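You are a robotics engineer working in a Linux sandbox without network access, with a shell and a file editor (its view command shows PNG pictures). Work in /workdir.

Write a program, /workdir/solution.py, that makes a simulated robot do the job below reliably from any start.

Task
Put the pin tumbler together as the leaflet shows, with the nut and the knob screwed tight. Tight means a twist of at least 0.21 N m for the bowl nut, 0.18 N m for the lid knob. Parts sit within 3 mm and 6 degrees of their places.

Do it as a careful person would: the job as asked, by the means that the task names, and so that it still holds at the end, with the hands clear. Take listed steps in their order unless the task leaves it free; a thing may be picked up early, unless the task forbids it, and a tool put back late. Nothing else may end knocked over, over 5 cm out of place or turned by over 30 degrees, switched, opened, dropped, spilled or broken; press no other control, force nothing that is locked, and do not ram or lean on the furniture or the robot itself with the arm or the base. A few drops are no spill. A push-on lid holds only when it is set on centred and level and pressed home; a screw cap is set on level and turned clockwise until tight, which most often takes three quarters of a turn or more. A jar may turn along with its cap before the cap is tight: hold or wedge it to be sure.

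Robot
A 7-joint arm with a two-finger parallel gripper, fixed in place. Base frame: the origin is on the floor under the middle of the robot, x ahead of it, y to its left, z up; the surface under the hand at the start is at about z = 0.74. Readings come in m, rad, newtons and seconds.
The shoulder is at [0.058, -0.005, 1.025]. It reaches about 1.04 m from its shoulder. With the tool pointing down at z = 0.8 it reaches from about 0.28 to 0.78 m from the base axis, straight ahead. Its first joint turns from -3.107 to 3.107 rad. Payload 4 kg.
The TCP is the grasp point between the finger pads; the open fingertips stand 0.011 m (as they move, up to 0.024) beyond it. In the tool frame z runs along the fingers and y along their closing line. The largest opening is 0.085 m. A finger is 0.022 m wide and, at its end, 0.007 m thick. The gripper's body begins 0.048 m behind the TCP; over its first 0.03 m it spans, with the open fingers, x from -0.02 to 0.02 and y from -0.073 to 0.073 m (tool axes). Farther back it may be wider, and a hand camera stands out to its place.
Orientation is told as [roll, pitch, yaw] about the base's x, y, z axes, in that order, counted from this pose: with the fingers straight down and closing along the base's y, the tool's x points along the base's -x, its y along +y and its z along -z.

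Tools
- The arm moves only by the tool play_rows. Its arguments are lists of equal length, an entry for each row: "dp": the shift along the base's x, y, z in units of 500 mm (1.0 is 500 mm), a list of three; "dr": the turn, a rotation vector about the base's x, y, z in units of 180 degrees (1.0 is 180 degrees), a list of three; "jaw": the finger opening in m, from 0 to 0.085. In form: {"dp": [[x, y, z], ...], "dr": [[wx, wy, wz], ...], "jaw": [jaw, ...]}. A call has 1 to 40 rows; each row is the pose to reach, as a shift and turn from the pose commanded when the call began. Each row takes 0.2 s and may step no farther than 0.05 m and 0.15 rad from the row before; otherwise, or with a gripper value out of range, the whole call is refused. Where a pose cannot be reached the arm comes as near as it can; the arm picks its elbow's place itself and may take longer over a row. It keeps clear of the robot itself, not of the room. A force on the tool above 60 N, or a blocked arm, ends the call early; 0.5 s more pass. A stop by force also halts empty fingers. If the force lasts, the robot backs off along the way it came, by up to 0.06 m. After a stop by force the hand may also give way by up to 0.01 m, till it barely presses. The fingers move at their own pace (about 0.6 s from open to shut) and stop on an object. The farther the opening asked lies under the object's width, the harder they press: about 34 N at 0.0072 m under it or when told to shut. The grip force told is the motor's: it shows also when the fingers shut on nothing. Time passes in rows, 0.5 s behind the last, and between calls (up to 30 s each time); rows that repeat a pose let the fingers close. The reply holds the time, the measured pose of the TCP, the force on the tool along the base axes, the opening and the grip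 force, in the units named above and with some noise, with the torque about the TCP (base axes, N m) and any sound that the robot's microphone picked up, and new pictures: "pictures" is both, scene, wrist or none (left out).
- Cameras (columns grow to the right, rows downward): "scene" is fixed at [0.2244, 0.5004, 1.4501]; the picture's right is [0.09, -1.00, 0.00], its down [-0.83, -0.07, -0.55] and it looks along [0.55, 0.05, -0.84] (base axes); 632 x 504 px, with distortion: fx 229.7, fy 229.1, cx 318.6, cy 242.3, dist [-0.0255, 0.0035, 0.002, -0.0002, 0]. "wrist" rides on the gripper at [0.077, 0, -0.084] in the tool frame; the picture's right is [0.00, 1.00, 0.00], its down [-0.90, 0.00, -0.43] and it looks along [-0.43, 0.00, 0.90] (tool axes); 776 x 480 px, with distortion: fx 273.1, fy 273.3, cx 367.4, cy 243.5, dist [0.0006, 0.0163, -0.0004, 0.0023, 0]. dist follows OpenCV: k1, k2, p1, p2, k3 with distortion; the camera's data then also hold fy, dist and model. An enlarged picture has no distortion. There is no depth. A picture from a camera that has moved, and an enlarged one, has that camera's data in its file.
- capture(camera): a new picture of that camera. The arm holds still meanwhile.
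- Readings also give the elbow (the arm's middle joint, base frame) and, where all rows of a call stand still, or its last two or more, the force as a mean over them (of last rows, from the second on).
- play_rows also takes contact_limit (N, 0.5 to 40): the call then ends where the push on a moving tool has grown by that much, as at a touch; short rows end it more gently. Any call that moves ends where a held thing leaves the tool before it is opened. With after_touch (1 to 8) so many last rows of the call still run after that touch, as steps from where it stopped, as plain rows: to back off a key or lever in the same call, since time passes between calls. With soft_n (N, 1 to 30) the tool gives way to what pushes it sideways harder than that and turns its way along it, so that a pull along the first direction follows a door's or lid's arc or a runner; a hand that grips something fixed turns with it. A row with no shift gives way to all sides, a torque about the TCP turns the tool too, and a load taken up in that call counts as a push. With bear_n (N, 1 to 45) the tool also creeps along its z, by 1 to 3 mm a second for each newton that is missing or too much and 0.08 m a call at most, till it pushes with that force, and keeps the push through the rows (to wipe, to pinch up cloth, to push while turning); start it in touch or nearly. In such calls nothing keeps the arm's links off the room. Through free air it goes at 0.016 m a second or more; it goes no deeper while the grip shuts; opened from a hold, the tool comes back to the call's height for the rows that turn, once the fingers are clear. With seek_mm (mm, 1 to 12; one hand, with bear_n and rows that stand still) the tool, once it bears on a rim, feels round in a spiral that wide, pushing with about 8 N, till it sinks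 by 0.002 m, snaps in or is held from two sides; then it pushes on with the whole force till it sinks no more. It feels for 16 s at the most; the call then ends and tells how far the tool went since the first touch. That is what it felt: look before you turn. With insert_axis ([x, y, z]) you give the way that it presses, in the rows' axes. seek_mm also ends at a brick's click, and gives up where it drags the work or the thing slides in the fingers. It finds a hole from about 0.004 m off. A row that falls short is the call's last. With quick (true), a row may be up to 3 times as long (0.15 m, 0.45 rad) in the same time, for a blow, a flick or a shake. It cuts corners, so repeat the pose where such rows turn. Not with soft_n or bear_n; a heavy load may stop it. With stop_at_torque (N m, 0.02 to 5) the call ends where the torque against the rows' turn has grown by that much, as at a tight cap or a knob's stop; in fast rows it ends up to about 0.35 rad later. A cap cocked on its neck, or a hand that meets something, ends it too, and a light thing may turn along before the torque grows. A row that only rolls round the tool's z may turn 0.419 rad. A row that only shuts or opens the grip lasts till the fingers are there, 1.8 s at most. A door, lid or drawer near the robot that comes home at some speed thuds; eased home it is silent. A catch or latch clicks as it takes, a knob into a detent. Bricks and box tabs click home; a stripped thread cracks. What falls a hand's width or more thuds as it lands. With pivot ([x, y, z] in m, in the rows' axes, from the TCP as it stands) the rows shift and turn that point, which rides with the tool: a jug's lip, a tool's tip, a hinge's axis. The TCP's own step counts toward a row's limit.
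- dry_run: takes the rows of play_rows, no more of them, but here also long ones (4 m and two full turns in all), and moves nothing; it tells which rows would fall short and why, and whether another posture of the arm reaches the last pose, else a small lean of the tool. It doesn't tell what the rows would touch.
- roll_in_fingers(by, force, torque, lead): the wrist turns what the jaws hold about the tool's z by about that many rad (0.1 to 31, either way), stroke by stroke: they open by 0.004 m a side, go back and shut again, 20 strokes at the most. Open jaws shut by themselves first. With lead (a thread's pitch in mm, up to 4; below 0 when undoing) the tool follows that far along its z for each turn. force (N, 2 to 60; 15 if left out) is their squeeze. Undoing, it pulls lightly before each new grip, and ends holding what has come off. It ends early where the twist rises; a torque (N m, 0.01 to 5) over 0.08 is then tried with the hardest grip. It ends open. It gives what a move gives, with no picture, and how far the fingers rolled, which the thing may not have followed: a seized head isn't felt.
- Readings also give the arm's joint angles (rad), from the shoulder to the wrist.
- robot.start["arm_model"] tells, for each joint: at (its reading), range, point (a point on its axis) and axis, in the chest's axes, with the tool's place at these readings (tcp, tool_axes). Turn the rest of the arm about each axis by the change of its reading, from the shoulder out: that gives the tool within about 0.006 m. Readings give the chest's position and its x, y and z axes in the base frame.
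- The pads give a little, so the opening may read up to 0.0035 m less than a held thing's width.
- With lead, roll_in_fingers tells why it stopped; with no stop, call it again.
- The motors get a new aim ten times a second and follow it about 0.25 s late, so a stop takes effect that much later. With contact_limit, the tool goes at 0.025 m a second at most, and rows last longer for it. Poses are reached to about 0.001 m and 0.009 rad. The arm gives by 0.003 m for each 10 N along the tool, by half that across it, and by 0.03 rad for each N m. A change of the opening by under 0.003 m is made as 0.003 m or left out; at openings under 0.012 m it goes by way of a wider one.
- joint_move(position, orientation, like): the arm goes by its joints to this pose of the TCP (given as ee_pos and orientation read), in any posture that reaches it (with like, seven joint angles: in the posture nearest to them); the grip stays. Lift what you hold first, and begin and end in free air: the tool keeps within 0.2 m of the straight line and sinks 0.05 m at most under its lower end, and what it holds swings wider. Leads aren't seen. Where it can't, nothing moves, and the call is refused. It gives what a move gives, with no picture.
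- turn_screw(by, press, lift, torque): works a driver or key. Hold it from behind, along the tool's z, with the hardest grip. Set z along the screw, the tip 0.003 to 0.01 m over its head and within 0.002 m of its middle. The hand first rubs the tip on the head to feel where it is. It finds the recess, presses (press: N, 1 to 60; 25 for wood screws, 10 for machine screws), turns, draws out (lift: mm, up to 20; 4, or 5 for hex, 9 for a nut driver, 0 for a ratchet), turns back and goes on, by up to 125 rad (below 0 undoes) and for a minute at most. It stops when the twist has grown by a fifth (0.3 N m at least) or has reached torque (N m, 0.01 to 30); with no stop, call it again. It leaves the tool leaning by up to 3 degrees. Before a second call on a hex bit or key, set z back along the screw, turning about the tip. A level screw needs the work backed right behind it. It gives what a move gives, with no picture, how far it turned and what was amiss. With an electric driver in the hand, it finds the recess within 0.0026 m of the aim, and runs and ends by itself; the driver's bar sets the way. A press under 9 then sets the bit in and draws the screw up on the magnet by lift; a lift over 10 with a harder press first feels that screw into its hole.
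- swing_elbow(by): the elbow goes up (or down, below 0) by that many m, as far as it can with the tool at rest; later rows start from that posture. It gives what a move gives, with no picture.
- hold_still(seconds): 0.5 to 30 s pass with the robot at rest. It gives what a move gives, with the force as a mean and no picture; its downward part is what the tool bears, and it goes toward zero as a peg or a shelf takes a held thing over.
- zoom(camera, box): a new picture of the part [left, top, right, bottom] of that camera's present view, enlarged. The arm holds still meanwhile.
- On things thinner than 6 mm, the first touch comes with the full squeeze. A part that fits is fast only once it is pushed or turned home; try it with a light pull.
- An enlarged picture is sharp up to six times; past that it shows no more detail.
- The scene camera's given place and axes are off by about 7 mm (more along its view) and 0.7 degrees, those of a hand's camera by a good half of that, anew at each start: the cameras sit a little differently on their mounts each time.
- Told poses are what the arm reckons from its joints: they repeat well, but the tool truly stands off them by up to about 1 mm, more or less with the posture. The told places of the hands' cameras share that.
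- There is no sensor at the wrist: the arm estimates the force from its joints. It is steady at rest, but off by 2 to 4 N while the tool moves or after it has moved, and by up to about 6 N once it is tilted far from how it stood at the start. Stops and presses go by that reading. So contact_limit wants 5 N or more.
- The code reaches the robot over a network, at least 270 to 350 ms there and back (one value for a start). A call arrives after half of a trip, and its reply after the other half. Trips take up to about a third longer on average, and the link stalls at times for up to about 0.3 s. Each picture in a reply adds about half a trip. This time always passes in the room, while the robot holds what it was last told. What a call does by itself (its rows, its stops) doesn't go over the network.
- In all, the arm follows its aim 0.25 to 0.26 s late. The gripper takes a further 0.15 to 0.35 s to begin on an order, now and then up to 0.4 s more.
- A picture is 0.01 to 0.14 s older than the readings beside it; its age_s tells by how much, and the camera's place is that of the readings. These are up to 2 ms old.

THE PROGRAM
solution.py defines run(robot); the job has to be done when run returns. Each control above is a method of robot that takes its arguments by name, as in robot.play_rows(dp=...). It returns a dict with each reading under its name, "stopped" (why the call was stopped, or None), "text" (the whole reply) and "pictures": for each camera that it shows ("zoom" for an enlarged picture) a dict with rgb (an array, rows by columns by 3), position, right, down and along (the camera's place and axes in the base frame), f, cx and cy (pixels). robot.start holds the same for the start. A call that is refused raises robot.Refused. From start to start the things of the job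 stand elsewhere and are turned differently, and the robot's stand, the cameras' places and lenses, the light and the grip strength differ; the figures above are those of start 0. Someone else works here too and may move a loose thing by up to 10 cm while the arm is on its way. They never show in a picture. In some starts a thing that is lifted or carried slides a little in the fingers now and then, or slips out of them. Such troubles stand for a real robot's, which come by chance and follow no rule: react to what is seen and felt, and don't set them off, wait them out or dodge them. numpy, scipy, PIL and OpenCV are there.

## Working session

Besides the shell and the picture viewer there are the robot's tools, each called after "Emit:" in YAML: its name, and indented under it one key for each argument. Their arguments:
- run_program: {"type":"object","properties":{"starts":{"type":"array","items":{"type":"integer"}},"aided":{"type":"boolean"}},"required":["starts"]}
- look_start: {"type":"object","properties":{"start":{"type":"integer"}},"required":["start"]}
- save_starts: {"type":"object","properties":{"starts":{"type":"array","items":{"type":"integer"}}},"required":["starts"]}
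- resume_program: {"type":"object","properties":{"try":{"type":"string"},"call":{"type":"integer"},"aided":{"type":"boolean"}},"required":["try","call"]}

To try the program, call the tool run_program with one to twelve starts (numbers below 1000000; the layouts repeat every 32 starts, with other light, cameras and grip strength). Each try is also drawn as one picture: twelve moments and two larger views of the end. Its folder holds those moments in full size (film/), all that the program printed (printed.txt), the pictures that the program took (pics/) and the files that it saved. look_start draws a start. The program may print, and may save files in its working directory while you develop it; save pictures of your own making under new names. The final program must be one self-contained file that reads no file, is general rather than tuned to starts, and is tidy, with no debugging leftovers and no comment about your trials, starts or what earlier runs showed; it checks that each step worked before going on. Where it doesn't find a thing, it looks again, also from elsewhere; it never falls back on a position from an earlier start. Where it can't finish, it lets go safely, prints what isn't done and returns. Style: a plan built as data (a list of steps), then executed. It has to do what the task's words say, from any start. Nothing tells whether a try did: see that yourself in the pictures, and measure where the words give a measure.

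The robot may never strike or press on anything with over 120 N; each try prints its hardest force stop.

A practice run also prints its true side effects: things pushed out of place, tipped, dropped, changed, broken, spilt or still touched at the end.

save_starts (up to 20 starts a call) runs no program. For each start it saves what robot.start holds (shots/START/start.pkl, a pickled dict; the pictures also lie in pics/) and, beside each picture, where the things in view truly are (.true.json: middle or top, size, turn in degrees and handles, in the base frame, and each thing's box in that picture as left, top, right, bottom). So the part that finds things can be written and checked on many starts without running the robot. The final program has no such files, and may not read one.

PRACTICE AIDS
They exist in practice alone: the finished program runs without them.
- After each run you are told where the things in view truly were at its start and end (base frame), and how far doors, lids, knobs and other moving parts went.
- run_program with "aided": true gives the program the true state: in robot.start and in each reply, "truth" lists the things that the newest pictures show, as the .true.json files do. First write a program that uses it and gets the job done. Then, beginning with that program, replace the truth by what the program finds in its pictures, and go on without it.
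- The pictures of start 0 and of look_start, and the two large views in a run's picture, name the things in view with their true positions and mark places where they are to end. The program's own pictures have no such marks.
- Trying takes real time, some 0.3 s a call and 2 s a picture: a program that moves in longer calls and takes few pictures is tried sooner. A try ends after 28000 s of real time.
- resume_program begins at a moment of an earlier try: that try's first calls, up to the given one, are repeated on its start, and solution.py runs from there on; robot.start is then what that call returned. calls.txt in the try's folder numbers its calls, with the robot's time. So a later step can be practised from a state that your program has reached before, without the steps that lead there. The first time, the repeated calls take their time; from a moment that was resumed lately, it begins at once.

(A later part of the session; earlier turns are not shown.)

```bash
cd /workdir && sed -n 960,1519p /tmp/final_b.py
```

```text
    def cost(tool):
        return strain(tool) + 20 * crowding(tool, part.jaw, tubes)

    def best_grip(*choices):
        return min(side_grips(part, *choices), key=lambda option: cost(option[0]))

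    part = thing.part
    grip, pose = best_grip(thing.pose, STEEP)
    goals = [upright(*place[:2], TABLE, yaw) for place in places for yaw in np.arange(0, 6.2, 0.3)]
    if cost(grip) < 6:
        held = np.linalg.inv(grip) @ pose
        return grip, held, min(goals, key=lambda goal: cost(goal @ np.linalg.inv(held)))
    grip, pose = best_grip(thing.pose, (-0.25, 0.0, 0.3, 0.6), (-0.35, 0.0, 0.35))
    held = np.linalg.inv(grip) @ pose
    lying = pose_at(UP * part.radius - pose[:3, 2] * part.height / 2, pose[:3, :3])
    return grip, held, min(
        (goal @ lying for goal in goals),
        key=lambda goal: cost(goal @ np.linalg.inv(held)) + 3 * cost(best_grip(goal, STEEP)[0]))


def choose_yaw(goal, held, period):
    """The goal, turned by a whole number of periods, at which the arm holds the part best."""
    return min((spun(goal, yaw) for yaw in np.arange(0, 2 * np.pi, period or 0.1)),
               key=lambda pose: strain(pose @ np.linalg.inv(held)))


# ---------------------------------------------------------------- the job

def outward(radius, degrees):
    return SHOULDER + radius * level(np.radians(degrees))


SURVEY = [outward(0.55, degrees) for degrees in (8, 38, 68)]
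FURTHER_LOOKS = [outward(0.8, 65), outward(0.8, 15), outward(0.55, -22), outward(0.55, 98)]
CAMERA_HEIGHT = 1.14
TRAVEL_RADIUS = 0.65
HEADROOM = 0.02
TORQUE_MARGINS = (0.27, 0.21, 0.17, 0.13, 0.10, 0.08)
TRIES = 4
STEP_TRIES = 10


@dataclass
class Seat:
    """Where a part belongs, in the frame of the thing that it goes `on`.

    The part is lined up at the height `entry` and comes to rest `thread` above its place,
    which is as far as it is then screwed down, by `lead` (mm) a turn, till it holds `torque`.
    """
    on: str
    place: np.ndarray
    entry: float
    keyed: bool = False
    thread: float = 0.0
    lead: float = 0.0
    torque: float = 0.0


class Job:
    """Keeps track of the things and does the plan's steps. A step that fails raises Trouble."""

    def __init__(self, robot):
        self.arm = Arm(robot)
        self.eye = Eye(self.arm)
        self.things = {part.name: Thing(part) for part in (BASE, BOARD, DECK, BOWL, LID, KNOB)}
        self.things.update({f"spring {number}": Thing(SPRING, post)
                            for number, post in enumerate(SPRING_POSTS, 1)})
        self.things.update(washer=Thing(WASHER, WASHER_POST), nut=Thing(NUT, NUT_POST))
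        self.overview = []
        self.tumbler = []
        self.load = None
        self.held = None
        self.refuge = None

    # ------------------------------------------------------------ moving

    def others(self, thing):
        return [other for other in self.things.values()
                if other is not thing and other.pose is not None]

    def tubes(self, besides):
        return np.array([tube for other in self.others(besides)
                         for tube in other.tubes()]).reshape(-1, 5)

    def load_pose(self):
        return self.arm.pose @ self.held

    def carrying_to(self, pose):
        """The tool's pose that brings the load to this pose."""
        return pose @ np.linalg.inv(self.held)

    def check_hold(self):
        if self.load and not self.load.part.fills(self.arm.opening):
            thing, self.load = self.load, None
            here = self.load_pose()[:3, 3]
            here += (thing.position - here) * min(1.0, 0.06 / (apart(thing.position, here) + MM))
            thing.pose, thing.lost = upright(*here[:2], TABLE), True
            raise Slipped(f"the {thing.part.name} has slipped out of the fingers")

    def go(self, *goals, **options):
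        stopped = self.arm.follow(*goals, **options)["stopped"]
        self.check_hold()
        if stopped:
            raise Trouble(f"the arm was held up: {stopped}")

    def hang(self, tool):
        """How much room the hand needs below the TCP, with what it holds sliding in it."""
        lowest = carry(tool, hand_points(0.0))[:, 2].min() - HEADROOM
        if self.load:
            part = self.load.part
            underside = carry(tool @ self.held, ring(part.radius / MM, 0).points)[:, 2].min()
            lowest = min(lowest, underside - max(HEADROOM, part.overlap + 3 * MM))
        return tool[2, 3] - lowest

    def travel(self, goal, jaw=FULLY_OPEN):
        """Rises, crosses over all that stands near the way, and stops above the goal.

        The way keeps to the robot's side of the table, in front of the leaflet. Empty fingers
        take the opening `jaw` once they are up.
        """
        start = self.arm.aim
        route = [start, drawn_in(start, TRAVEL_RADIUS), drawn_in(goal, TRAVEL_RADIUS), goal]
        if apart(start[:3, 3], goal[:3, 3]) < 0.05:
            route = [start, goal]
        track = np.vstack([np.linspace(a[:2, 3], b[:2, 3], 12) for a, b in zip(route, route[1:])])
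        x, y, _, outer, top = self.tubes(self.load).T
        gaps = np.hypot(track[:, :1] - x, track[:, 1:] - y).min(axis=0) - outer
        width = 0.14 + (self.load.part.radius + self.load.part.off_axis if self.load else 0)
        floor = top[gaps < width].max(initial=TABLE)
        route = [reaching(shifted(pose, UP * max(floor + self.hang(pose) - pose[2, 3], 0)))
                 for pose in route]
        if route[0][2, 3] > start[2, 3] + 2 * MM:
            self.go(*[reaching(shifted(start, UP * share * (route[0][2, 3] - start[2, 3])))
                      for share in (0.25, 0.5, 1)], pace=0.8)
        self.arm.jaw = 0.0 if self.load else jaw
        self.go(*route[1:], pace=0.8 if self.load else 1.0)

    def hover(self, goal, jaw=FULLY_OPEN):
        self.travel(goal, jaw)
        if np.linalg.norm(goal[:3, 3] - self.arm.position) > 2 * MM:
            self.go(goal)

    # ------------------------------------------------------------ finding

    def lookout(self, point):
        """The tool's pose from which the camera looks straight down at this point."""
        rotation = hand(bearing(point), 0.44, bearing(point))
        camera = drawn_in(upright(point[0], point[1], CAMERA_HEIGHT), 0.8)[:3, 3]
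        return pose_at(camera - rotation @ self.eye.mount[:3, 3], rotation)

    def look_down_at(self, point):
        self.hover(self.lookout(point))
        return self.eye.look()

    def survey(self):
        self.arm.unfold(self.lookout(SURVEY[0]))
        self.overview = [self.look_down_at(point) for point in SURVEY]

    def looks(self, *first):
        """Pictures from above these points, and then from all over the table."""
        return ([self.look_down_at(point)] for point in (*first, *FURTHER_LOOKS, *SURVEY))

    def taken(self, thing, pose):
        """Whether another thing is known to stand there, or to show a like top there."""
        own = np.array(replace(thing, pose=pose).tubes())[:, None]
        x, y, _, outer, top = np.moveaxis(abs(own - self.tubes(thing)), -1, 0)
        alike = np.max([np.hypot(x, y), 2 * outer, 4 * top - 6 * MM], axis=0) < 0.4 * own[..., 3]
        return alike.any() or any(
            apart(pose[:3, 3], other.position) < 0.7 * min(thing.part.radius, other.part.radius)
            and (other.part is thing.part or abs(pose[2, 3] - other.position[2]) < 3 * MM)
            for other in self.others(thing) if not other.lost)

    def find(self, thing):
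        """Measures a thing that stands on the mat, looking round for it as far as needed."""
        part = thing.part
        known = thing.pose is not None
        looks = self.looks(thing.position) if known else chain([self.overview], self.looks())
        for guess in chain([thing.pose] * known,
                           (spot for views in looks for spot in spots(views, part.patch))):
            if self.taken(thing, guess):
                continue
            self.hover(self.lookout(guess[:3, 3]))
            pose = self.eye.measure(part, guess, min(0.03, part.radius), self.eye.doubt)
            if pose is not None:
                thing.pose = thing.home = upright(*pose[:2, 3], TABLE, yaw_of(pose))
                for rider in self.things.values():
                    if part is BOARD and rider.post is not None:
                        rider.pose = rider.home = thing.pose @ pose_at(rider.post)
                return
        raise Trouble(f"the {part.name} is nowhere to be seen")

    def floors(self, thing, point, within=0.0):
        """The heights of the table and of the broad things at this point, from the lowest up."""
        x, y, inner, outer, top = self.tubes(thing).T
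        there = np.hypot(x - point[0], y - point[1]) < outer + within
        return np.unique([TABLE, *top[there & (inner == 0) & (outer > 0.02)].round(4)])

    def search_round(self, thing, point):
        """Looks at a point from two sides, and gives the poses near it that the thing may have."""
        part, ahead = thing.part, level(bearing(point))
        views = []
        for side in (-0.1, 0.1):
            self.hover(self.lookout(point - 0.05 * ahead + side * np.cross(UP, ahead)))
            views.append(self.eye.zoom(part, upright(*point[:2], TABLE), SEARCH_SPAN))
        floors = self.floors(thing, point, SEARCH_SPAN)
        if part is not SPRING:
            x, y, _, outer, top = self.tubes(thing).T
            near = np.hypot(x - point[0], y - point[1]) < SEARCH_SPAN + outer
            top = max(top[near].max(initial=TABLE) + 0.01, TABLE + part.radius)
            yield from sightings(views, part, point, floors, top)
            return
        for floor in floors:
            yield from (pose for pose in standing_springs(views, point, floor)
                        if self.floors(thing, pose[:3, 3])[-1] == floor)
        for pose in toppled_springs(views, point, floors):
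            middle = carry(pose, UP * part.height / 2)
            yield shifted(pose, UP * (self.floors(thing, middle)[-1] + part.radius - middle[2]))

    def whereabouts(self, thing):
        """Poses that a part may have: the known one, then what a widening search turns up."""
        if not thing.lost:
            yield thing.pose
        if thing.post is not None:
            before = thing.position
            self.find(self.things["board"])
            if apart(before, thing.position) > 2 * MM:
                yield thing.pose
        thing.post, thing.lost, last = None, True, thing.position
        around = last + 0.11 * level(bearing(last) + np.array([-0.5, 0.5, 1, 0]) * np.pi)
        spotted = (spot[:3, 3] for views in self.looks(last)
                   for spot in spots(views, thing.part.patch, 2) if not self.taken(thing, spot))
        for point in chain([last], around, spotted):
            yield from (pose for pose in self.search_round(thing, point)
                        if not self.taken(thing, pose))
        thing.pose = upright(*last)

    def calibrate(self, base):
        self.find(base)
        views = []
        for twist, height in ((0, 0.15), (-2, 0.15), (0, 0.23), (2, 0.15)):
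            rotation = hand(bearing(base.position) + twist)
            self.hover(reaching(pose_at(base.position + UP * height, rotation)))
            views.append(self.eye.zoom(BASE, base.pose, 0.02))
        base.pose = self.eye.calibrate(views, base.pose)
        self.tumbler = [base]
        for view in self.overview:
            view.pose = view.told @ self.eye.correction

    def inspect(self, thing, guess, span, rise=0.0):
        """Measures a thing on the tumbler from where the hand is, or else from other sides."""
        for twist in (None, 0.5, -1.2, 1.5):
            if twist is not None:
                self.hover(reaching(over(thing.part, grip_on(thing, guess, twist))))
            pose = self.eye.measure(thing.part, guess, span, rise)
            if pose is not None:
                return pose
        raise Trouble(f"the {thing.part.name} does not show where it should be")

    def top_rim(self):
        """The topmost large thing of the tumbler, and its part as far as that always shows."""
        top = [thing for thing in self.tumbler if thing.part.large][-1]
        return top, replace(top.part, outline=top.part.outline.rim(), period=0.0,
                            least_fit=GOOD_FIT)

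    def tumbler_stays(self):
        top, part = self.top_rim()
        pose = self.eye.measure(part, top.pose, 5 * MM)
        return pose is not None and apart(pose[:3, 3], top.position) < 2 * MM

    def find_tumbler(self):
        top, part = self.top_rim()
        if self.tumbler == [top]:
            return self.find(top)
        if top.part is BASE:
            places = carry(np.linalg.inv(top.pose), [thing.position for thing in self.tumbler[1:]])
            part = replace(part, outline=part.outline + repeated(SPRING.outline, places),
                           period=BASE.period)
        self.hover(self.lookout(top.position))
        pose = self.eye.measure(part, top.pose, 0.11)
        if pose is None:
            raise Trouble("the tumbler does not show where it stood")
        if apart(pose[:3, 3], top.position) > 2 * MM:
            move = pose @ np.linalg.inv(top.pose)
            for thing in self.tumbler:
                thing.pose = move @ thing.pose

    # ------------------------------------------------------------ picking up

    def close_round(self, part, grip, leeway=4 * MM):
        """Lowers the open fingers round the part; they may meet a floor `leeway` too early."""
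        above = shifted(grip, UP * (self.arm.position[2] - grip[2, 3]))
        if self.arm.follow(above, grip, pace=0.25, contact_limit=12)["stopped"]:
            if self.arm.position[2] > grip[2, 3] + leeway:
                raise Trouble(f"the fingers do not get round the {part.name}")
            self.arm.slide(UP * 2 * MM)
        self.arm.settle(grip, within=MM)

    def grasp(self, thing, grip, refuge, **options):
        """Takes the thing; `refuge` is a pose at which it can be set down after trouble."""
        thing.lost = True
        self.close_round(thing.part, grip, **options)
        self.arm.set_jaw(0.0)
        if not thing.part.fills(self.arm.opening):
            self.arm.set_jaw(thing.part.jaw)
            raise Trouble(f"the fingers have missed the {thing.part.name}")
        self.load, self.refuge, thing.post = thing, refuge, None

    def free_places(self, thing):
        """The roomiest places on the mat between the other things."""
        x, y, _, outer, _ = self.tubes(thing).T
        places = np.array([np.mean([other.position for other in three], axis=0)
                           for three in combinations(self.others(thing), 3)])
        room = (np.hypot(places[:, :1] - x, places[:, 1:2] - y) - outer).min(axis=1)
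        for _ in range(10):
            place = places[room.argmax()]
            yield place
            room[apart(places.T, place) < 0.04] = 0
            if room.max() < 0.03:
                break

    def stand_up(self, thing):
        """Takes a part that lies on its side and sets it down where there is room."""
        grip, held, goal = choose_turnover(thing, self.free_places(thing), self.tubes(thing))
        self.hover(over(thing.part, grip), thing.part.jaw)
        self.grasp(thing, grip, goal, leeway=9 * MM)
        self.held = held
        self.hover(self.carrying_to(shifted(goal, UP * 0.015)))
        self.bear_down(goal[2, 3] - 5 * MM, push=6)
        self.let_go()

    def approach(self, thing, goal):
        """Brings the open hand over the thing and gives the grip, as seen from there."""
        for thing.pose in self.whereabouts(thing):
            if tilt_of(thing.pose) > 1.4:
                self.stand_up(thing)
                raise Trouble(f"the {thing.part.name} lay on its side and has been set down anew")
            grip = choose_grip(thing, goal, self.tubes(thing))
            if grip is None:
                continue
            self.hover(over(thing.part, grip), thing.part.jaw)
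            pose = self.eye.measure(thing.part, thing.pose, 6 * MM)
            if pose is not None:
                grip, thing.pose = shifted(grip, pose[:3, 3] - thing.position), pose
                return grip
        raise Trouble(f"the {thing.part.name} is not to be found within reach")

    def pick(self, thing, goal):
        self.grasp(thing, self.approach(thing, goal), thing.home)
        pose = self.eye.measure(thing.part, thing.pose, 8 * MM if thing.part.large else 4 * MM)
        thing.pose = thing.pose if pose is None else pose
        self.held = np.linalg.inv(self.arm.pose) @ thing.pose

    # ------------------------------------------------------------ putting on

    def seat_pose(self, seat, height):
        return self.things[seat.on].pose @ pose_at([*seat.place[:2], height])

    def see_held(self):
        """Measures anew how the load sits in the fingers, and gives its pose."""
        held = self.eye.measure_held(self.load.part, self.held)
        if held is None:
            self.arm.set_jaw(0.0)
            self.check_hold()
            raise Trouble(f"the {self.load.part.name} sits askew in the fingers")
        self.held = held
        return self.load_pose()

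    def line_up(self, goal):
        """Brings the load to the goal and holds it there, whatever it does in the fingers."""
        for _ in range(TRIES):
            pose = self.see_held()
            if self.load.part.off_axis and not in_reach(self.carrying_to(goal)):
                goal = choose_yaw(goal, self.held, 0)
            shift, twist = step_between(pose, goal)
            if np.linalg.norm(shift) < 2 * MM and np.linalg.norm(twist) < 0.02:
                return self.arm.settle(self.carrying_to(goal), self.held[:3, 3])
            stages = (shifted(goal, UP * max(-shift[2], 0)), goal)
            self.go(*[reaching(self.carrying_to(stage)) for stage in stages], pace=0.5)
        raise Trouble(f"the {self.load.part.name} does not keep its place in the fingers")

    def bear_down(self, height, push):
        """Lowers the load toward this height and a little past it, till it bears."""
        self.arm.slide(UP * (height - 8 * MM - self.load_pose()[2, 3]), 4 * MM,
                       contact_limit=push + self.load.part.weight)
        self.check_hold()

    def lower(self, height, push):
        """Lowers the load till it bears; tells whether it has come down to this height.

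        The height of a small part shows less sharply than that of a large one.
        """
        near = 2.5 * MM if self.load.part.large else 5 * MM
        gap = self.load_pose()[2, 3] - height
        for _ in range(TRIES):
            self.bear_down(height, push)
            gap, before = self.see_held()[2, 3] - height, gap
            if gap < -5 * MM:
                raise Trouble(f"nothing bears the {self.load.part.name} at its place")
            if gap < near or gap > before - 2 * MM:
                break
        return gap < near

    def thread_on(self, entry, height):
        """Lowers the load over its peg or rod; where it sticks, tries a little to each side."""
        ahead = level(bearing(entry[:3, 3]))
        aside = np.cross(UP, ahead)
        for number, way in enumerate((0 * UP, ahead, -ahead, aside, -aside)):
            self.line_up(shifted(entry, way * 1.3 * MM))
            if self.lower(height, push=6 + number):
                return
            self.arm.slide(UP * (entry[2, 3] - self.load_pose()[2, 3]))
        raise Trouble(f"the {self.load.part.name} does not go down to its place")

    def let_go(self):
        thing, self.load = self.load, None
        thing.pose = upright(*self.load_pose()[:3, 3], yaw_of(self.load_pose()))
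        self.arm.set_jaw(thing.part.jaw)
        self.go(reaching(over(thing.part, self.arm.aim)), pace=0.5)

    def carry_over(self, seat):
        """Brings the load over its seat, and gives the pose at which it is to be lined up."""
        period = self.load.part.period * seat.keyed
        entry = choose_yaw(self.seat_pose(seat, seat.entry), self.held, period)
        self.travel(self.carrying_to(entry))
        return entry

    def put(self, thing, seat):
        self.pick(thing, self.seat_pose(seat, seat.entry))
        entry = self.carry_over(seat)
        if not thing.part.large and not self.tumbler_stays():
            self.find_tumbler()
            entry = self.carry_over(seat)
        rest = self.seat_pose(seat, seat.place[2] + seat.thread)[:3, 3]
        try:
            self.thread_on(entry, rest[2])
            self.let_go()
        except Slipped as slip:
            print(f"{slip} over its place")
        pose = self.inspect(thing, upright(*rest, yaw_of(entry)), 4 * MM,
                            rise=4 * MM * thing.part.large)
        if apart(pose[:3, 3], rest) > 2.8 * MM or pose[2, 3] - rest[2] > 2.8 * MM:
            raise Trouble(f"the {thing.part.name} has not come to rest in its place")
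        thing.pose, thing.lost = upright(*pose[:2, 3], rest[2], yaw_of(pose)), False
        self.tumbler.append(thing)

    # ------------------------------------------------------------ screwing down

    def screw(self, thing, by, torque, lead):
        """Turns a part on the rod and measures it; tells whether it has held the torque."""
        part, grip = thing.part, reaching(grip_on(thing, thing.pose, 0.0))
        if np.linalg.norm(grip[:3, 3] - self.arm.position) > 0.008:
            self.hover(reaching(over(part, grip)), part.jaw)
        self.close_round(part, grip)
        firm = self.arm.roll(by, torque, lead)
        self.arm.set_jaw(part.jaw)
        self.arm.unwind()
        guess = shifted(thing.pose, UP * (self.arm.position[2] - grip[2, 3]))
        height = self.inspect(thing, guess, MM, rise=5 * MM)[2, 3]
        thing.pose = pose_at([*guess[:2, 3], height], guess[:3, :3])
        return firm

    def tighten(self, thing, seat):
        """Screws a part down till it has twice held more than its torque at its place.

        The margin asked for shrinks with each go at the seat, since weak fingers slip early.
        """
        home = self.seat_pose(seat, seat.place[2])[2, 3]
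        margins, stops = list(TORQUE_MARGINS), 0
        for _ in range(2 * len(margins) + 1):
            turns = (thing.position[2] - home) / MM / seat.lead
            by = 2.5 if stops else np.clip(2 * np.pi * turns + 4, 4, 30)
            firm = self.screw(thing, by, seat.torque + margins[0], seat.lead)
            gap = thing.position[2] - home
            if firm and gap > 0.55 * seat.thread:
                self.screw(thing, -4, seat.torque + margins[0], seat.lead)
                continue
            stops += firm
            if stops == 2:
                return
            if stops or turns * seat.lead < 1.5:
                margins = margins[1:] or margins
        raise Trouble(f"the {thing.part.name} does not come tight")

    # ------------------------------------------------------------ after trouble

    def put_back(self):
        """Sets the load down at its refuge or, if the way is barred, where it is."""
        with suppress(Trouble):
            self.hover(reaching(over(self.load.part, self.carrying_to(self.refuge))))
        if self.load:
            self.bear_down(TABLE, push=8)
            self.let_go()

    def recover(self):
        """Frees the hand and looks whether the tumbler still stands where it stood."""
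        if self.load:
            self.put_back()
        if self.tumbler:
            with suppress(Trouble):
                self.find_tumbler()

    def stand_clear(self):
        if self.load:
            self.put_back()
        self.hover(self.lookout(SURVEY[0]))


# ---------------------------------------------------------------- the plan

def on_rod(height, **thread):
    return Seat("motor deck", UP * height, entry=0.157, **thread)


NUT_SEAT = on_rod(0.099, thread=8.5 * MM, lead=1.5, torque=0.21)
KNOB_SEAT = on_rod(0.132, thread=4 * MM, lead=1.0, torque=0.18)

PLAN = [
    (Job.survey,),
    (Job.calibrate, "base"),
    *[(Job.find, name) for name in ("motor deck", "bowl", "lid", "lid knob", "board")],
    *[(Job.put, f"spring {number}", Seat("base", peg + UP * 0.050, entry=0.067))
      for number, peg in enumerate(PEGS, 1)],
    (Job.put, "motor deck", Seat("base", UP * 0.060, entry=0.085, keyed=True)),
    (Job.put, "bowl", on_rod(0.032)),
    (Job.put, "washer", on_rod(0.094)),
    (Job.put, "nut", NUT_SEAT),
    (Job.tighten, "nut", NUT_SEAT),
    (Job.put, "lid", on_rod(0.110)),
    (Job.put, "lid knob", KNOB_SEAT),
    (Job.tighten, "lid knob", KNOB_SEAT),
    (Job.stand_clear,),
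]


def title(step):
    return " ".join([step[0].__name__.replace("_", " "), *step[1:2]])


def attempt(job, step):
    """Does a step, trying again after trouble; tells whether it is done."""
    action, *details = step
    for again in range(STEP_TRIES):
        try:
            if again and action is not Job.stand_clear:
                job.recover()
            action(job, *[job.things[name] for name in details[:1]], *details[1:])
            return True
        except (Trouble, job.arm.robot.Refused) as trouble:
            print(f"{title(step)}: {trouble}")
    return False


def run(robot):
    job = Job(robot)
    for number, step in enumerate(PLAN):
        if not attempt(job, step):
            attempt(job, PLAN[-1])
            print("Not done:", ", ".join(map(title, PLAN[number:-1])))
            return
    print("The pin tumbler is put together.")
```

```bash
cd /workdir && cat src/*.py > solution.py && cp solution.py dev/final_b.py && python -c "import solution; print(len(solution.PLAN))" && awk 'length>100' solution.py | wc -l && grep -n -i -E "truth|open\(|debug|pickle|json" solution.py; rm -rf __pycache__ log.txt; md5sum solution.py
```

```text
20
0
78ebd5012671a507a2c50fed093dc98d  solution.py
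```

Emit:
run_program:
  starts: [22,23,24,25,26,27,28,29,30,31]

```text
start 22: the program ran to its end; ended at 871 s after 269 calls; force stops 0; side effects: none; picture: runs/039_start22/film.png
truly, at the start (base frame, m): coil spring middle [0.59, 0.109, 0.767], turned -43.0 degrees; coil spring middle [0.619, 0.082, 0.767], turned -43.0 degrees; coil spring middle [0.649, 0.055, 0.767], turned -43.0 degrees; coil spring middle [0.678, 0.028, 0.767], turned -43.0 degrees; motor deck middle [0.339, 0.437, 0.815], turned 37.0 degrees; tumbler bowl middle [0.47, 0.63, 0.782], turned 71.0 degrees; thick washer middle [0.711, -0.003, 0.756], turned -43.0 degrees; tumbler lid middle [0.864, 0.099, 0.751], turned -125.0 degrees; bowl nut middle [0.759, -0.047, 0.753], turned -43.0 degrees; lid knob middle [0.668, -0.07, 0.75], turned 153.0 degrees
truly, at the end (base frame, m): coil spring middle [0.556, 0.304, 0.809], turned 27.0 degrees; coil spring middle [0.616, 0.245, 0.809], turned 18.0 degrees; motor deck middle [0.615, 0.304, 0.875], turned 46.0 degrees; tumbler bowl middle [0.615, 0.305, 0.874], turned 15.0 degrees; thick washer middle [0.615, 0.304, 0.896], turned 16.0 degrees; tumbler lid middle [0.616, 0.304, 0.921], turned -101.0 degrees; bowl nut middle [0.615, 0.304, 0.904], turned -2.0 degrees; lid knob middle [0.615, 0.304, 0.942], turned 126.0 degrees; spring board middle [0.682, 0.024, 0.749], turned -43.0 degrees; tumbler base middle [0.615, 0.304, 0.771], turned -45.0 degrees
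The pin tumbler is put together.

start 23: the program ran to its end; ended at 835 s after 287 calls; force stops 0; side effects: none; picture: runs/039_start23/film.png
truly, at the start (base frame, m): coil spring middle [0.391, 0.242, 0.767], turned -43.0 degrees; coil spring middle [0.421, 0.214, 0.767], turned -43.0 degrees; coil spring middle [0.45, 0.187, 0.767], turned -43.0 degrees; coil spring middle [0.48, 0.16, 0.767], turned -43.0 degrees; motor deck middle [0.254, 0.488, 0.815], turned -25.0 degrees; tumbler bowl middle [0.343, 0.734, 0.782], turned -37.0 degrees; thick washer middle [0.513, 0.13, 0.756], turned -43.0 degrees; tumbler lid middle [0.615, 0.262, 0.751], turned -51.0 degrees; bowl nut middle [0.56, 0.086, 0.753], turned -43.0 degrees; lid knob middle [0.747, 0.125, 0.75], turned -171.0 degrees; spring board middle [0.483, 0.157, 0.749], turned -43.0 degrees; tumbler base middle [0.474, 0.446, 0.771], turned -45.0 degrees
truly, at the end (base frame, m): coil spring middle [0.533, 0.446, 0.809], turned 45.0 degrees; coil spring middle [0.474, 0.386, 0.809], turned 25.0 degrees; motor deck middle [0.473, 0.446, 0.875], turned -44.0 degrees; tumbler bowl middle [0.473, 0.446, 0.874], turned -31.0 degrees; thick washer middle [0.473, 0.445, 0.896], turned 29.0 degrees; tumbler lid middle [0.474, 0.445, 0.921], turned -27.0 degrees; bowl nut middle [0.473, 0.446, 0.904], turned 26.0 degrees; lid knob middle [0.473, 0.446, 0.942], turned 175.0 degrees; spring board middle [0.483, 0.157, 0.749], turned -43.0 degrees
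put bowl: the bowl has slipped out of the fingers
put nut: the bowl nut has slipped out of the fingers
The pin tumbler is put together.

start 24: the program ran to its end; ended at 739 s after 255 calls; force stops 0; side effects: none; picture: runs/039_start24/film.png
truly, at the start (base frame, m): coil spring middle [0.632, 0.1, 0.767], turned -59.0 degrees; coil spring middle [0.653, 0.065, 0.767], turned -59.0 degrees; coil spring middle [0.673, 0.031, 0.767], turned -59.0 degrees; coil spring middle [0.694, -0.004, 0.767], turned -59.0 degrees; motor deck middle [0.374, 0.355, 0.815], turned -26.0 degrees; tumbler bowl middle [0.433, 0.572, 0.782], turned -46.0 degrees; thick washer middle [0.717, -0.042, 0.756], turned -59.0 degrees; tumbler lid middle [0.893, 0.222, 0.751], turned -58.0 degrees; bowl nut middle [0.75, -0.098, 0.753], turned -59.0 degrees; lid knob middle [0.904, -0.007, 0.75], turned -178.0 degrees; tumbler base middle [0.615, 0.304, 0.771], turned -45.0 degrees; spring board middle [0.696, -0.008, 0.749], turned -59.0 degrees
truly, at the end (base frame, m): coil spring middle [0.556, 0.304, 0.809], turned 35.0 degrees; coil spring middle [0.615, 0.245, 0.809], turned 21.0 degrees; motor deck middle [0.615, 0.304, 0.875], turned -44.0 degrees; tumbler bowl middle [0.615, 0.304, 0.874], turned -77.0 degrees; thick washer middle [0.615, 0.304, 0.896], turned 12.0 degrees; tumbler lid middle [0.615, 0.305, 0.921], turned -40.0 degrees; bowl nut middle [0.615, 0.304, 0.904], turned 1.0 degrees; lid knob middle [0.615, 0.304, 0.942], turned 160.0 degrees; spring board middle [0.696, -0.008, 0.749], turned -59.0 degrees; tumbler base middle [0.615, 0.304, 0.771], turned -45.0 degrees
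The pin tumbler is put together.

start 25: the program ran to its end; ended at 760 s after 254 calls; force stops 0; side effects: none; picture: runs/039_start25/film.png
truly, at the start (base frame, m): coil spring middle [0.49, 0.152, 0.767], turned -40.0 degrees; coil spring middle [0.521, 0.126, 0.767], turned -40.0 degrees; coil spring middle [0.552, 0.101, 0.767], turned -40.0 degrees; coil spring middle [0.582, 0.075, 0.767], turned -40.0 degrees; motor deck middle [0.338, 0.376, 0.815], turned -57.0 degrees; tumbler bowl middle [0.491, 0.501, 0.782], turned -48.0 degrees; thick washer middle [0.617, 0.046, 0.756], turned -40.0 degrees; tumbler lid middle [0.804, 0.173, 0.751], turned -139.0 degrees; bowl nut middle [0.667, 0.004, 0.753], turned -40.0 degrees; lid knob middle [0.816, -0.04, 0.75], turned -101.0 degrees; spring board middle [0.586, 0.072, 0.749], turned -40.0 degrees; tumbler base middle [0.615, 0.304, 0.771], turned -45.0 degrees
truly, at the end (base frame, m): coil spring middle [0.556, 0.304, 0.809], turned 36.0 degrees; coil spring middle [0.616, 0.245, 0.809], turned 20.0 degrees; motor deck middle [0.615, 0.304, 0.875], turned -44.0 degrees; tumbler bowl middle [0.615, 0.304, 0.874], turned -77.0 degrees; thick washer middle [0.615, 0.304, 0.896], turned 13.0 degrees; tumbler lid middle [0.616, 0.304, 0.921], turned -128.0 degrees; bowl nut middle [0.615, 0.304, 0.904], turned -1.0 degrees; lid knob middle [0.615, 0.304, 0.942], turned -120.0 degrees; spring board middle [0.586, 0.072, 0.749], turned -40.0 degrees; tumbler base middle [0.615, 0.304, 0.771], turned -45.0 degrees
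The pin tumbler is put together.

start 26: the program ran to its end; ended at 784 s after 261 calls; force stops 0; side effects: none; picture: runs/039_start26/film.png
truly, at the start (base frame, m): coil spring middle [0.495, 0.227, 0.767], turned -39.0 degrees; coil spring middle [0.526, 0.202, 0.767], turned -39.0 degrees; coil spring middle [0.557, 0.177, 0.767], turned -39.0 degrees; coil spring middle [0.588, 0.152, 0.767], turned -39.0 degrees; motor deck middle [0.292, 0.492, 0.815], turned 153.0 degrees; tumbler bowl middle [0.394, 0.712, 0.782], turned -57.0 degrees; thick washer middle [0.623, 0.124, 0.756], turned -39.0 degrees; tumbler lid middle [0.738, 0.254, 0.751], turned 132.0 degrees; bowl nut middle [0.673, 0.083, 0.753], turned -39.0 degrees; lid knob middle [0.834, 0.066, 0.75], turned 51.0 degrees; tumbler base middle [0.544, 0.446, 0.771], turned -45.0 degrees; spring board middle [0.592, 0.149, 0.749], turned -39.0 degrees
truly, at the end (base frame, m): coil spring middle [0.604, 0.446, 0.809], turned 35.0 degrees; coil spring middle [0.545, 0.386, 0.809], turned 43.0 degrees; motor deck middle [0.544, 0.446, 0.875], turned 136.0 degrees; tumbler bowl middle [0.544, 0.445, 0.874], turned -125.0 degrees; thick washer middle [0.545, 0.446, 0.896], turned 30.0 degrees; tumbler lid middle [0.544, 0.446, 0.921], turned 156.0 degrees; bowl nut middle [0.544, 0.446, 0.904], turned 13.0 degrees; lid knob middle [0.544, 0.446, 0.942], turned 38.0 degrees; spring board middle [0.592, 0.149, 0.749], turned -39.0 degrees
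The pin tumbler is put together.

start 27: the program ran to its end; ended at 902 s after 275 calls; force stops 0; side effects: none; picture: runs/039_start27/film.png
truly, at the start (base frame, m): coil spring middle [0.585, 0.222, 0.767], turned -55.0 degrees; coil spring middle [0.608, 0.19, 0.767], turned -55.0 degrees; coil spring middle [0.631, 0.157, 0.767], turned -55.0 degrees; coil spring middle [0.654, 0.125, 0.767], turned -55.0 degrees; motor deck middle [0.302, 0.493, 0.815], turned 45.0 degrees; tumbler bowl middle [0.402, 0.697, 0.782], turned 51.0 degrees; thick washer middle [0.68, 0.088, 0.756], turned -55.0 degrees; tumbler lid middle [0.792, 0.249, 0.751], turned -155.0 degrees; bowl nut middle [0.718, 0.035, 0.753], turned -55.0 degrees; lid knob middle [0.972, 0.153, 0.75], turned -108.0 degrees; spring board middle [0.657, 0.12, 0.749], turned -55.0 degrees
truly, at the end (base frame, m): coil spring middle [0.52, 0.41, 0.809], turned 44.0 degrees; coil spring middle [0.58, 0.351, 0.809], turned 36.0 degrees; motor deck middle [0.58, 0.41, 0.875], turned 46.0 degrees; tumbler bowl middle [0.579, 0.41, 0.874], turned 37.0 degrees; thick washer middle [0.58, 0.411, 0.896], turned 23.0 degrees; tumbler lid middle [0.58, 0.41, 0.921], turned -136.0 degrees; bowl nut middle [0.58, 0.41, 0.904], turned 9.0 degrees; lid knob middle [0.58, 0.41, 0.942], turned -148.0 degrees; spring board middle [0.657, 0.12, 0.749], turned -55.0 degrees; tumbler base middle [0.58, 0.41, 0.771], turned -45.0 degrees
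The pin tumbler is put together.

start 28: the program ran to its end; ended at 780 s after 255 calls; force stops 0; side effects: none; picture: runs/039_start28/film.png
truly, at the start (base frame, m): coil spring middle [0.602, 0.199, 0.767], turned -44.0 degrees; coil spring middle [0.631, 0.171, 0.767], turned -44.0 degrees; coil spring middle [0.66, 0.144, 0.767], turned -44.0 degrees; coil spring middle [0.689, 0.116, 0.767], turned -44.0 degrees; motor deck middle [0.383, 0.442, 0.815], turned 103.0 degrees; tumbler bowl middle [0.491, 0.67, 0.782], turned -29.0 degrees; thick washer middle [0.721, 0.085, 0.756], turned -44.0 degrees; tumbler lid middle [0.893, 0.292, 0.751], turned -134.0 degrees; bowl nut middle [0.768, 0.04, 0.753], turned -44.0 degrees; lid knob middle [0.716, 0.216, 0.75], turned -64.0 degrees
truly, at the end (base frame, m): coil spring middle [0.591, 0.41, 0.809], turned 53.0 degrees; coil spring middle [0.651, 0.351, 0.809], turned 26.0 degrees; motor deck middle [0.65, 0.41, 0.875], turned 46.0 degrees; tumbler bowl middle [0.651, 0.41, 0.874], turned -75.0 degrees; thick washer middle [0.651, 0.41, 0.896], turned 20.0 degrees; tumbler lid middle [0.651, 0.411, 0.921], turned -120.0 degrees; bowl nut middle [0.65, 0.41, 0.904], turned 8.0 degrees; lid knob middle [0.65, 0.41, 0.942], turned -87.0 degrees; spring board middle [0.692, 0.112, 0.749], turned -44.0 degrees; tumbler base middle [0.651, 0.41, 0.771], turned -45.0 degrees
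The pin tumbler is put together.

start 29: the program ran to its end; ended at 766 s after 255 calls; force stops 0; side effects: none; picture: runs/039_start29/film.png
truly, at the start (base frame, m): coil spring middle [0.531, 0.22, 0.767], turned -50.0 degrees; coil spring middle [0.557, 0.189, 0.767], turned -50.0 degrees; coil spring middle [0.583, 0.159, 0.767], turned -50.0 degrees; coil spring middle [0.609, 0.128, 0.767], turned -50.0 degrees; motor deck middle [0.366, 0.432, 0.815], turned 51.0 degrees; tumbler bowl middle [0.49, 0.602, 0.782], turned -36.0 degrees; thick washer middle [0.638, 0.094, 0.756], turned -50.0 degrees; tumbler lid middle [0.823, 0.248, 0.751], turned 132.0 degrees; bowl nut middle [0.68, 0.044, 0.753], turned -50.0 degrees; lid knob middle [0.903, 0.078, 0.75], turned 80.0 degrees; spring board middle [0.612, 0.124, 0.749], turned -50.0 degrees
truly, at the end (base frame, m): coil spring middle [0.615, 0.434, 0.809], turned 36.0 degrees; coil spring middle [0.556, 0.375, 0.809], turned 42.0 degrees; coil spring middle [0.615, 0.316, 0.809], turned 28.0 degrees; motor deck middle [0.615, 0.375, 0.875], turned 45.0 degrees; tumbler bowl middle [0.615, 0.375, 0.874], turned -57.0 degrees; thick washer middle [0.615, 0.375, 0.896], turned 19.0 degrees; tumbler lid middle [0.615, 0.374, 0.921], turned 150.0 degrees; bowl nut middle [0.615, 0.375, 0.904], turned 6.0 degrees; lid knob middle [0.615, 0.375, 0.942], turned 64.0 degrees; spring board middle [0.612, 0.124, 0.749], turned -50.0 degrees; tumbler base middle [0.615, 0.375, 0.771], turned -45.0 degrees
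The pin tumbler is put together.

start 30: the program ran to its end; ended at 740 s after 256 calls; force stops 0; side effects: none; picture: runs/039_start30/film.png
truly, at the start (base frame, m): coil spring middle [0.475, 0.177, 0.767], turned -41.0 degrees; coil spring middle [0.505, 0.151, 0.767], turned -41.0 degrees; coil spring middle [0.535, 0.125, 0.767], turned -41.0 degrees; coil spring middle [0.565, 0.098, 0.767], turned -41.0 degrees; motor deck middle [0.245, 0.434, 0.815], turned 23.0 degrees; tumbler bowl middle [0.439, 0.645, 0.782], turned 104.0 degrees; thick washer middle [0.599, 0.068, 0.756], turned -41.0 degrees; tumbler lid middle [0.705, 0.227, 0.751], turned -69.0 degrees; bowl nut middle [0.648, 0.026, 0.753], turned -41.0 degrees; lid knob middle [0.731, -0.043, 0.75], turned 26.0 degrees; spring board middle [0.569, 0.095, 0.749], turned -41.0 degrees
truly, at the end (base frame, m): coil spring middle [0.485, 0.374, 0.809], turned 43.0 degrees; coil spring middle [0.545, 0.315, 0.809], turned 35.0 degrees; motor deck middle [0.544, 0.375, 0.875], turned -44.0 degrees; tumbler bowl middle [0.544, 0.375, 0.874], turned 56.0 degrees; thick washer middle [0.544, 0.375, 0.896], turned 26.0 degrees; tumbler lid middle [0.545, 0.376, 0.921], turned -50.0 degrees; bowl nut middle [0.544, 0.375, 0.904], turned 11.0 degrees; lid knob middle [0.544, 0.375, 0.942], turned 17.0 degrees; spring board middle [0.569, 0.095, 0.749], turned -41.0 degrees; tumbler base middle [0.544, 0.375, 0.771], turned -45.0 degrees
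The pin tumbler is put together.

start 31: the program ran to its end; ended at 877 s after 288 calls; force stops 0; side effects: none; picture: runs/039_start31/film.png
truly, at the start (base frame, m): coil spring middle [0.404, 0.344, 0.767], turned -45.0 degrees; coil spring middle [0.432, 0.315, 0.767], turned -45.0 degrees; coil spring middle [0.46, 0.287, 0.767], turned -45.0 degrees; coil spring middle [0.489, 0.259, 0.767], turned -45.0 degrees; motor deck middle [0.205, 0.581, 0.815], turned -38.0 degrees; tumbler bowl middle [0.395, 0.764, 0.782], turned -65.0 degrees; thick washer middle [0.52, 0.227, 0.756], turned -45.0 degrees; tumbler lid middle [0.67, 0.348, 0.751], turned -54.0 degrees; bowl nut middle [0.566, 0.181, 0.753], turned -45.0 degrees; lid knob middle [0.751, 0.209, 0.75], turned -168.0 degrees; spring board middle [0.492, 0.255, 0.749], turned -45.0 degrees; tumbler base middle [0.509, 0.481, 0.771], turned -45.0 degrees
truly, at the end (base frame, m): coil spring middle [0.569, 0.481, 0.809], turned 45.0 degrees; coil spring middle [0.51, 0.421, 0.809], turned 43.0 degrees; motor deck middle [0.509, 0.481, 0.875], turned -44.0 degrees; tumbler bowl middle [0.509, 0.481, 0.874], turned -63.0 degrees; thick washer middle [0.509, 0.481, 0.896], turned 34.0 degrees; tumbler lid middle [0.509, 0.481, 0.921], turned -34.0 degrees; bowl nut middle [0.509, 0.481, 0.904], turned 21.0 degrees; lid knob middle [0.509, 0.481, 0.942], turned 178.0 degrees; spring board middle [0.492, 0.255, 0.749], turned -45.0 degrees
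put bowl: the bowl sits askew in the fingers
The pin tumbler is put together.
```

```bash
cd /workdir && cat dev/past.py; ls runs/039_start23 runs/039_start23/film; cat runs/039_start23/printed.txt; sed -n 1,5p runs/039_start23/calls.txt | cut -c1-300
```

```text
import re,glob,sys
for name,key,put,tight,nxt in (('nut','bowl nut','STEP put nut','STEP tighten nut','STEP put lid'),('knob','lid knob','STEP put lid knob','STEP tighten lid knob','STEP stand clear')):
    out=[]
    for f in sorted(sum((glob.glob('runs/%s_*/log.txt'%r) for r in sys.argv[1:]),[])):
        s=open(f).read()
        if tight not in s: continue
        a=s[s.index(put):s.index(tight)]; b=s[s.index(tight):]; b=b[:b.index(nxt)]
        Y=lambda t:[int(x) for x in re.findall(r'measure #\d+ '+key+r' q.*TRUE.* yaw ([-\d]+)',t)]
        y0=Y(a)[-1]; ys=Y(b)
        st=re.findall(r'rolled: ([-\d.]+) \| strokes: \d+( \| stopped)?',b)
        rel=[(y0-y+180)%360-180 for y in ys]
        out.append((rel[-1],' '.join('%d%s'%(r,'S' if k else '') for r,(_,k) in list(zip(rel,st))[(2 if name=='nut' else 1):]),f[5:-8]))
    print(name,sorted(o[0] for o in out))
    for o in sorted(out)[:8]+sorted(out)[-3:]: print('  ',o)
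runs/039_start23:
calls.txt
film
film.png
pics
printed.txt
solution.py

runs/039_start23/film:
00_0s.png
01_28s.png
02_61s.png
03_86s.png
04_109s.png
05_138s.png
06_185s.png
07_235s.png
08_312s.png
09_388s.png
10_620s.png
11_835s.png
put bowl: the bowl has slipped out of the fingers
put nut: the bowl nut has slipped out of the fingers
The pin tumbler is put together.
1 8.8 s joint_move
2 9.9 s play_rows
3 10.2 s capture
4 13.0 s play_rows
5 13.3 s capture
```

View /workdir/runs/039_start23/film.png

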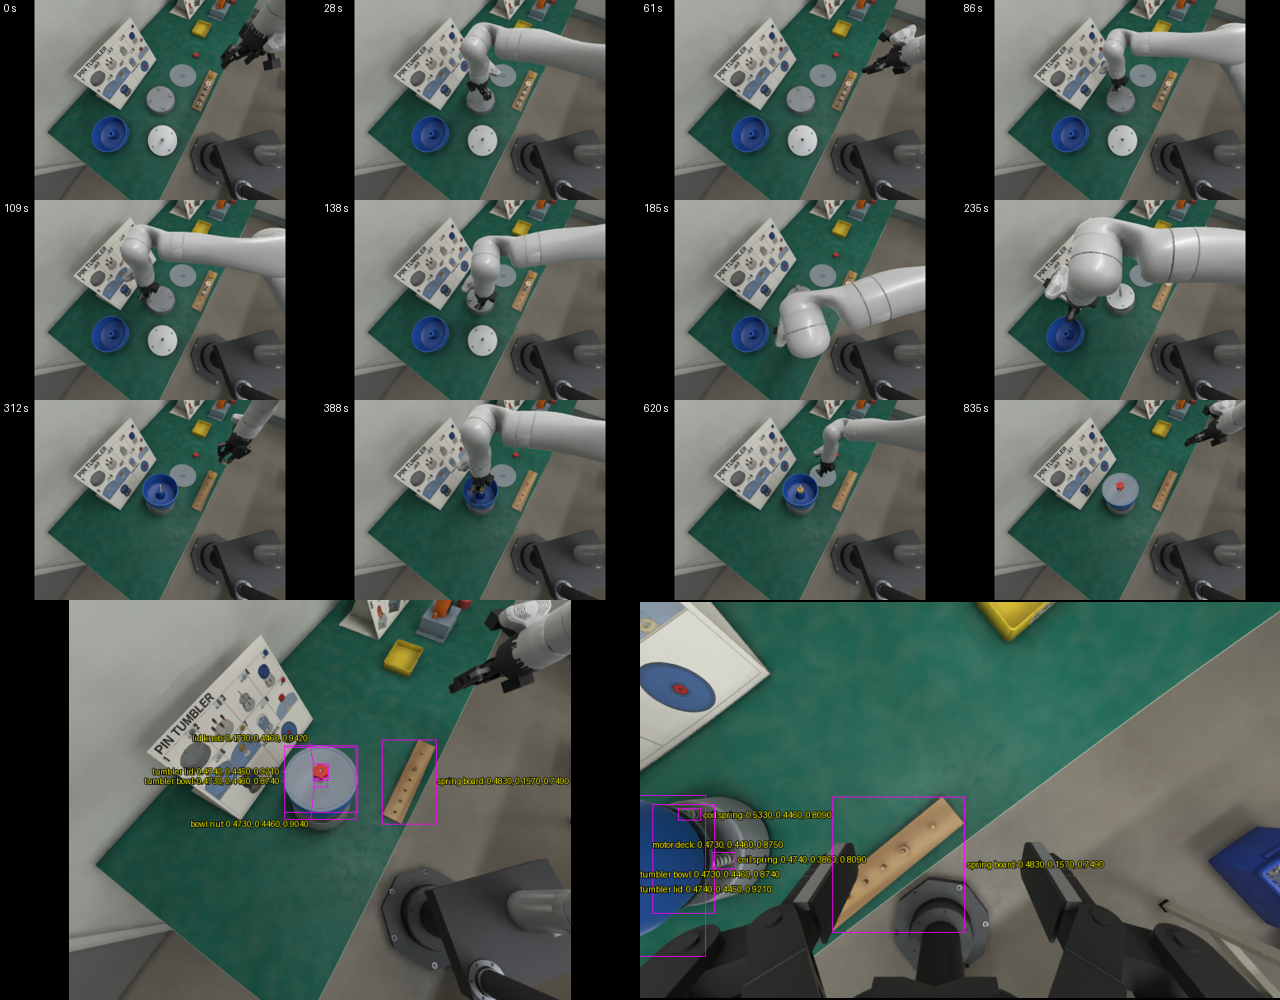

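View /workdir/runs/039_start31/film.png

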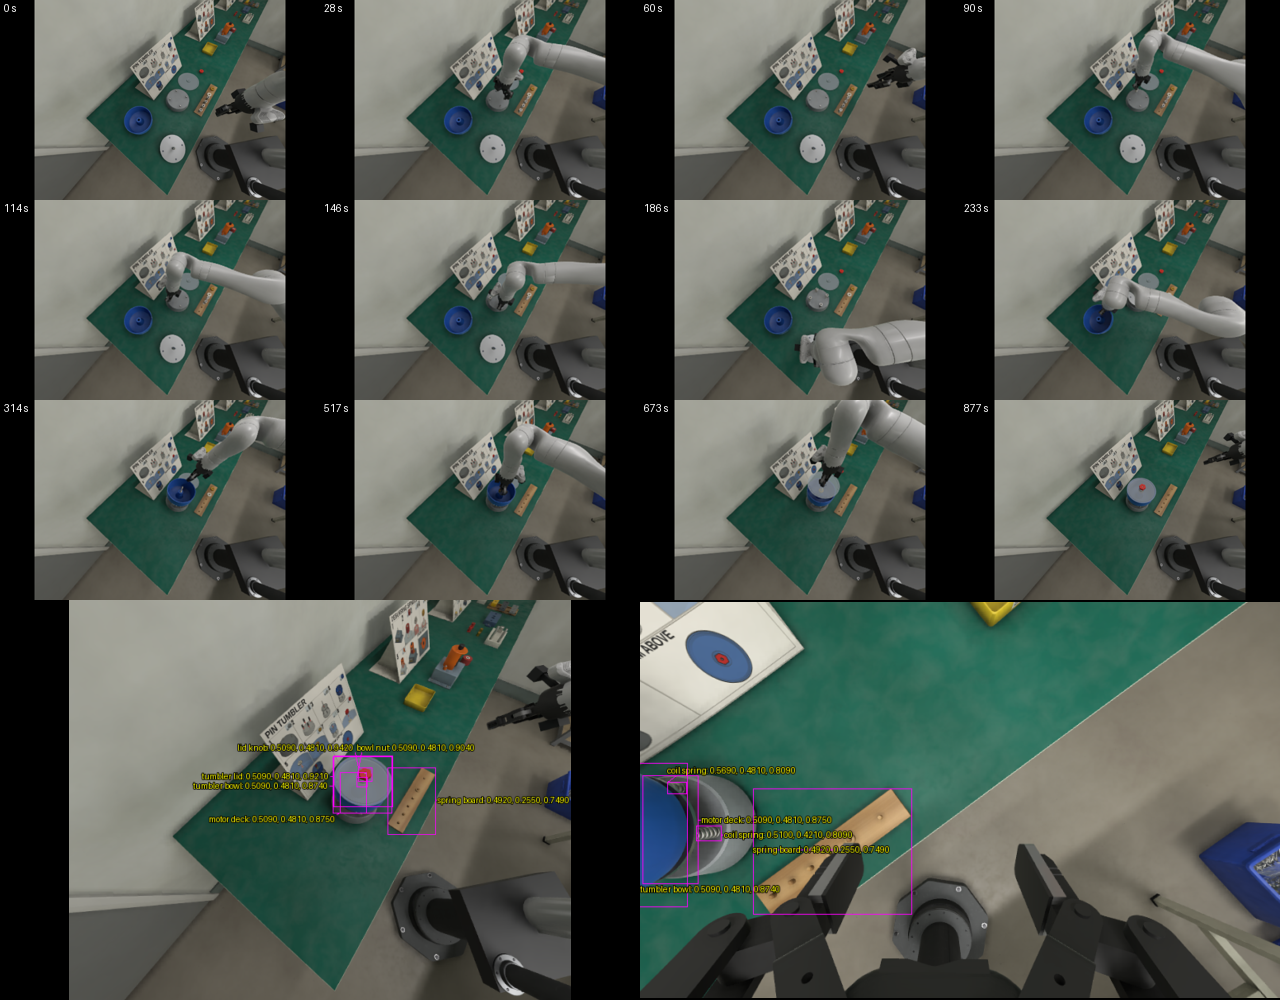

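```bash
cd /workdir && ls runs/039_start22/pics | head -8; ls runs/039_start22/pics | wc -l; cat runs/039_start22/pics/$(ls runs/039_start22/pics | grep json | sed -n 20p); echo; awk '{print $1,$2,$4}' runs/039_start22/calls.txt | sed -n 175,269p | tr '\n' ';'
python - <<'E'
from PIL import Image
import glob
ims=[]
for s in range(22,32):
    im=Image.open(f'runs/039_start{s}/film.png').convert('RGB')
    ims.append(im.crop((60,600,1280,1000)).resize((915,300)))
W=Image.new('RGB',(1830,1500))
for i,im in enumerate(ims): W.paste(im,((i%2)*915,(i//2)*300))
W.save('/tmp/ends39.png')
E
```

```text
000_scene.json
000_scene.png
000_wrist.json
000_wrist.png
004_wrist.json
004_wrist.png
006_wrist.json
006_wrist.png
182
{"position": [0.7441, 0.3376, 0.9247], "right": [0.4286, -0.9035, -0.0007], "down": [-0.8157, -0.3873, 0.4298], "along": [-0.3885, -0.1835, -0.903], "f": 488.4, "cx": 402.0, "cy": 122.2, "age_s": 0.045}
175 317.3 play_rows;176 318.9 play_rows;177 319.3 zoom;178 321.2 play_rows;179 322.3 play_rows;180 323.9 play_rows;181 325.9 play_rows;182 390.6 roll_in_fingers;183 391.8 play_rows;184 395.3 play_rows;185 395.7 zoom;186 398.4 play_rows;187 462.2 roll_in_fingers;188 463.5 play_rows;189 466.9 play_rows;190 467.3 zoom;191 470.1 play_rows;192 550.2 roll_in_fingers;193 551.4 play_rows;194 553.2 play_rows;195 553.6 zoom;196 555.3 play_rows;197 604.3 roll_in_fingers;198 605.6 play_rows;199 607.6 play_rows;200 610.3 swing_elbow;201 610.7 zoom;202 612.8 play_rows;203 626.3 roll_in_fingers;204 627.6 play_rows;205 628.9 play_rows;206 629.3 zoom;207 631.0 play_rows;208 644.5 roll_in_fingers;209 645.8 play_rows;210 647.1 play_rows;211 647.4 zoom;212 649.6 play_rows;213 652.9 play_rows;214 655.3 play_rows;215 655.6 zoom;216 657.9 play_rows;217 659.8 play_rows;218 660.1 zoom;219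 663.1 play_rows;220 666.7 play_rows;221 667.1 zoom;222 669.0 play_rows;223 669.3 zoom;224 670.8 play_rows;225 671.9 play_rows;226 672.9 play_rows;227 676.9 play_rows;228 677.2 zoom;229 679.3 play_rows;230 680.9 play_rows;231 681.3 zoom;232 683.1 play_rows;233 686.2 play_rows;234 688.5 play_rows;235 688.8 zoom;236 691.4 play_rows;237 693.1 play_rows;238 693.4 zoom;239 696.6 play_rows;240 700.3 play_rows;241 700.7 zoom;242 701.3 zoom;243 703.2 play_rows;244 703.5 zoom;245 706.5 play_rows;246 706.9 zoom;247 709.1 play_rows;248 710.7 play_rows;249 711.1 zoom;250 713.1 play_rows;251 714.1 play_rows;252 715.2 play_rows;253 717.2 play_rows;254 781.3 roll_in_fingers;255 782.6 play_rows;256 786.1 play_rows;257 786.5 zoom;258 789.5 play_rows;259 845.9 roll_in_fingers;260 847.1 play_rows;261 848.2 play_rows;262 848.5 zoom;263 851.0 play_rows;264 863.5 roll_in_fingers;265 864.8 play_rows;266 865.8 play_rows;267 866.2 zoom;268 868.4 play_rows;269 871.1 play_rows;
```

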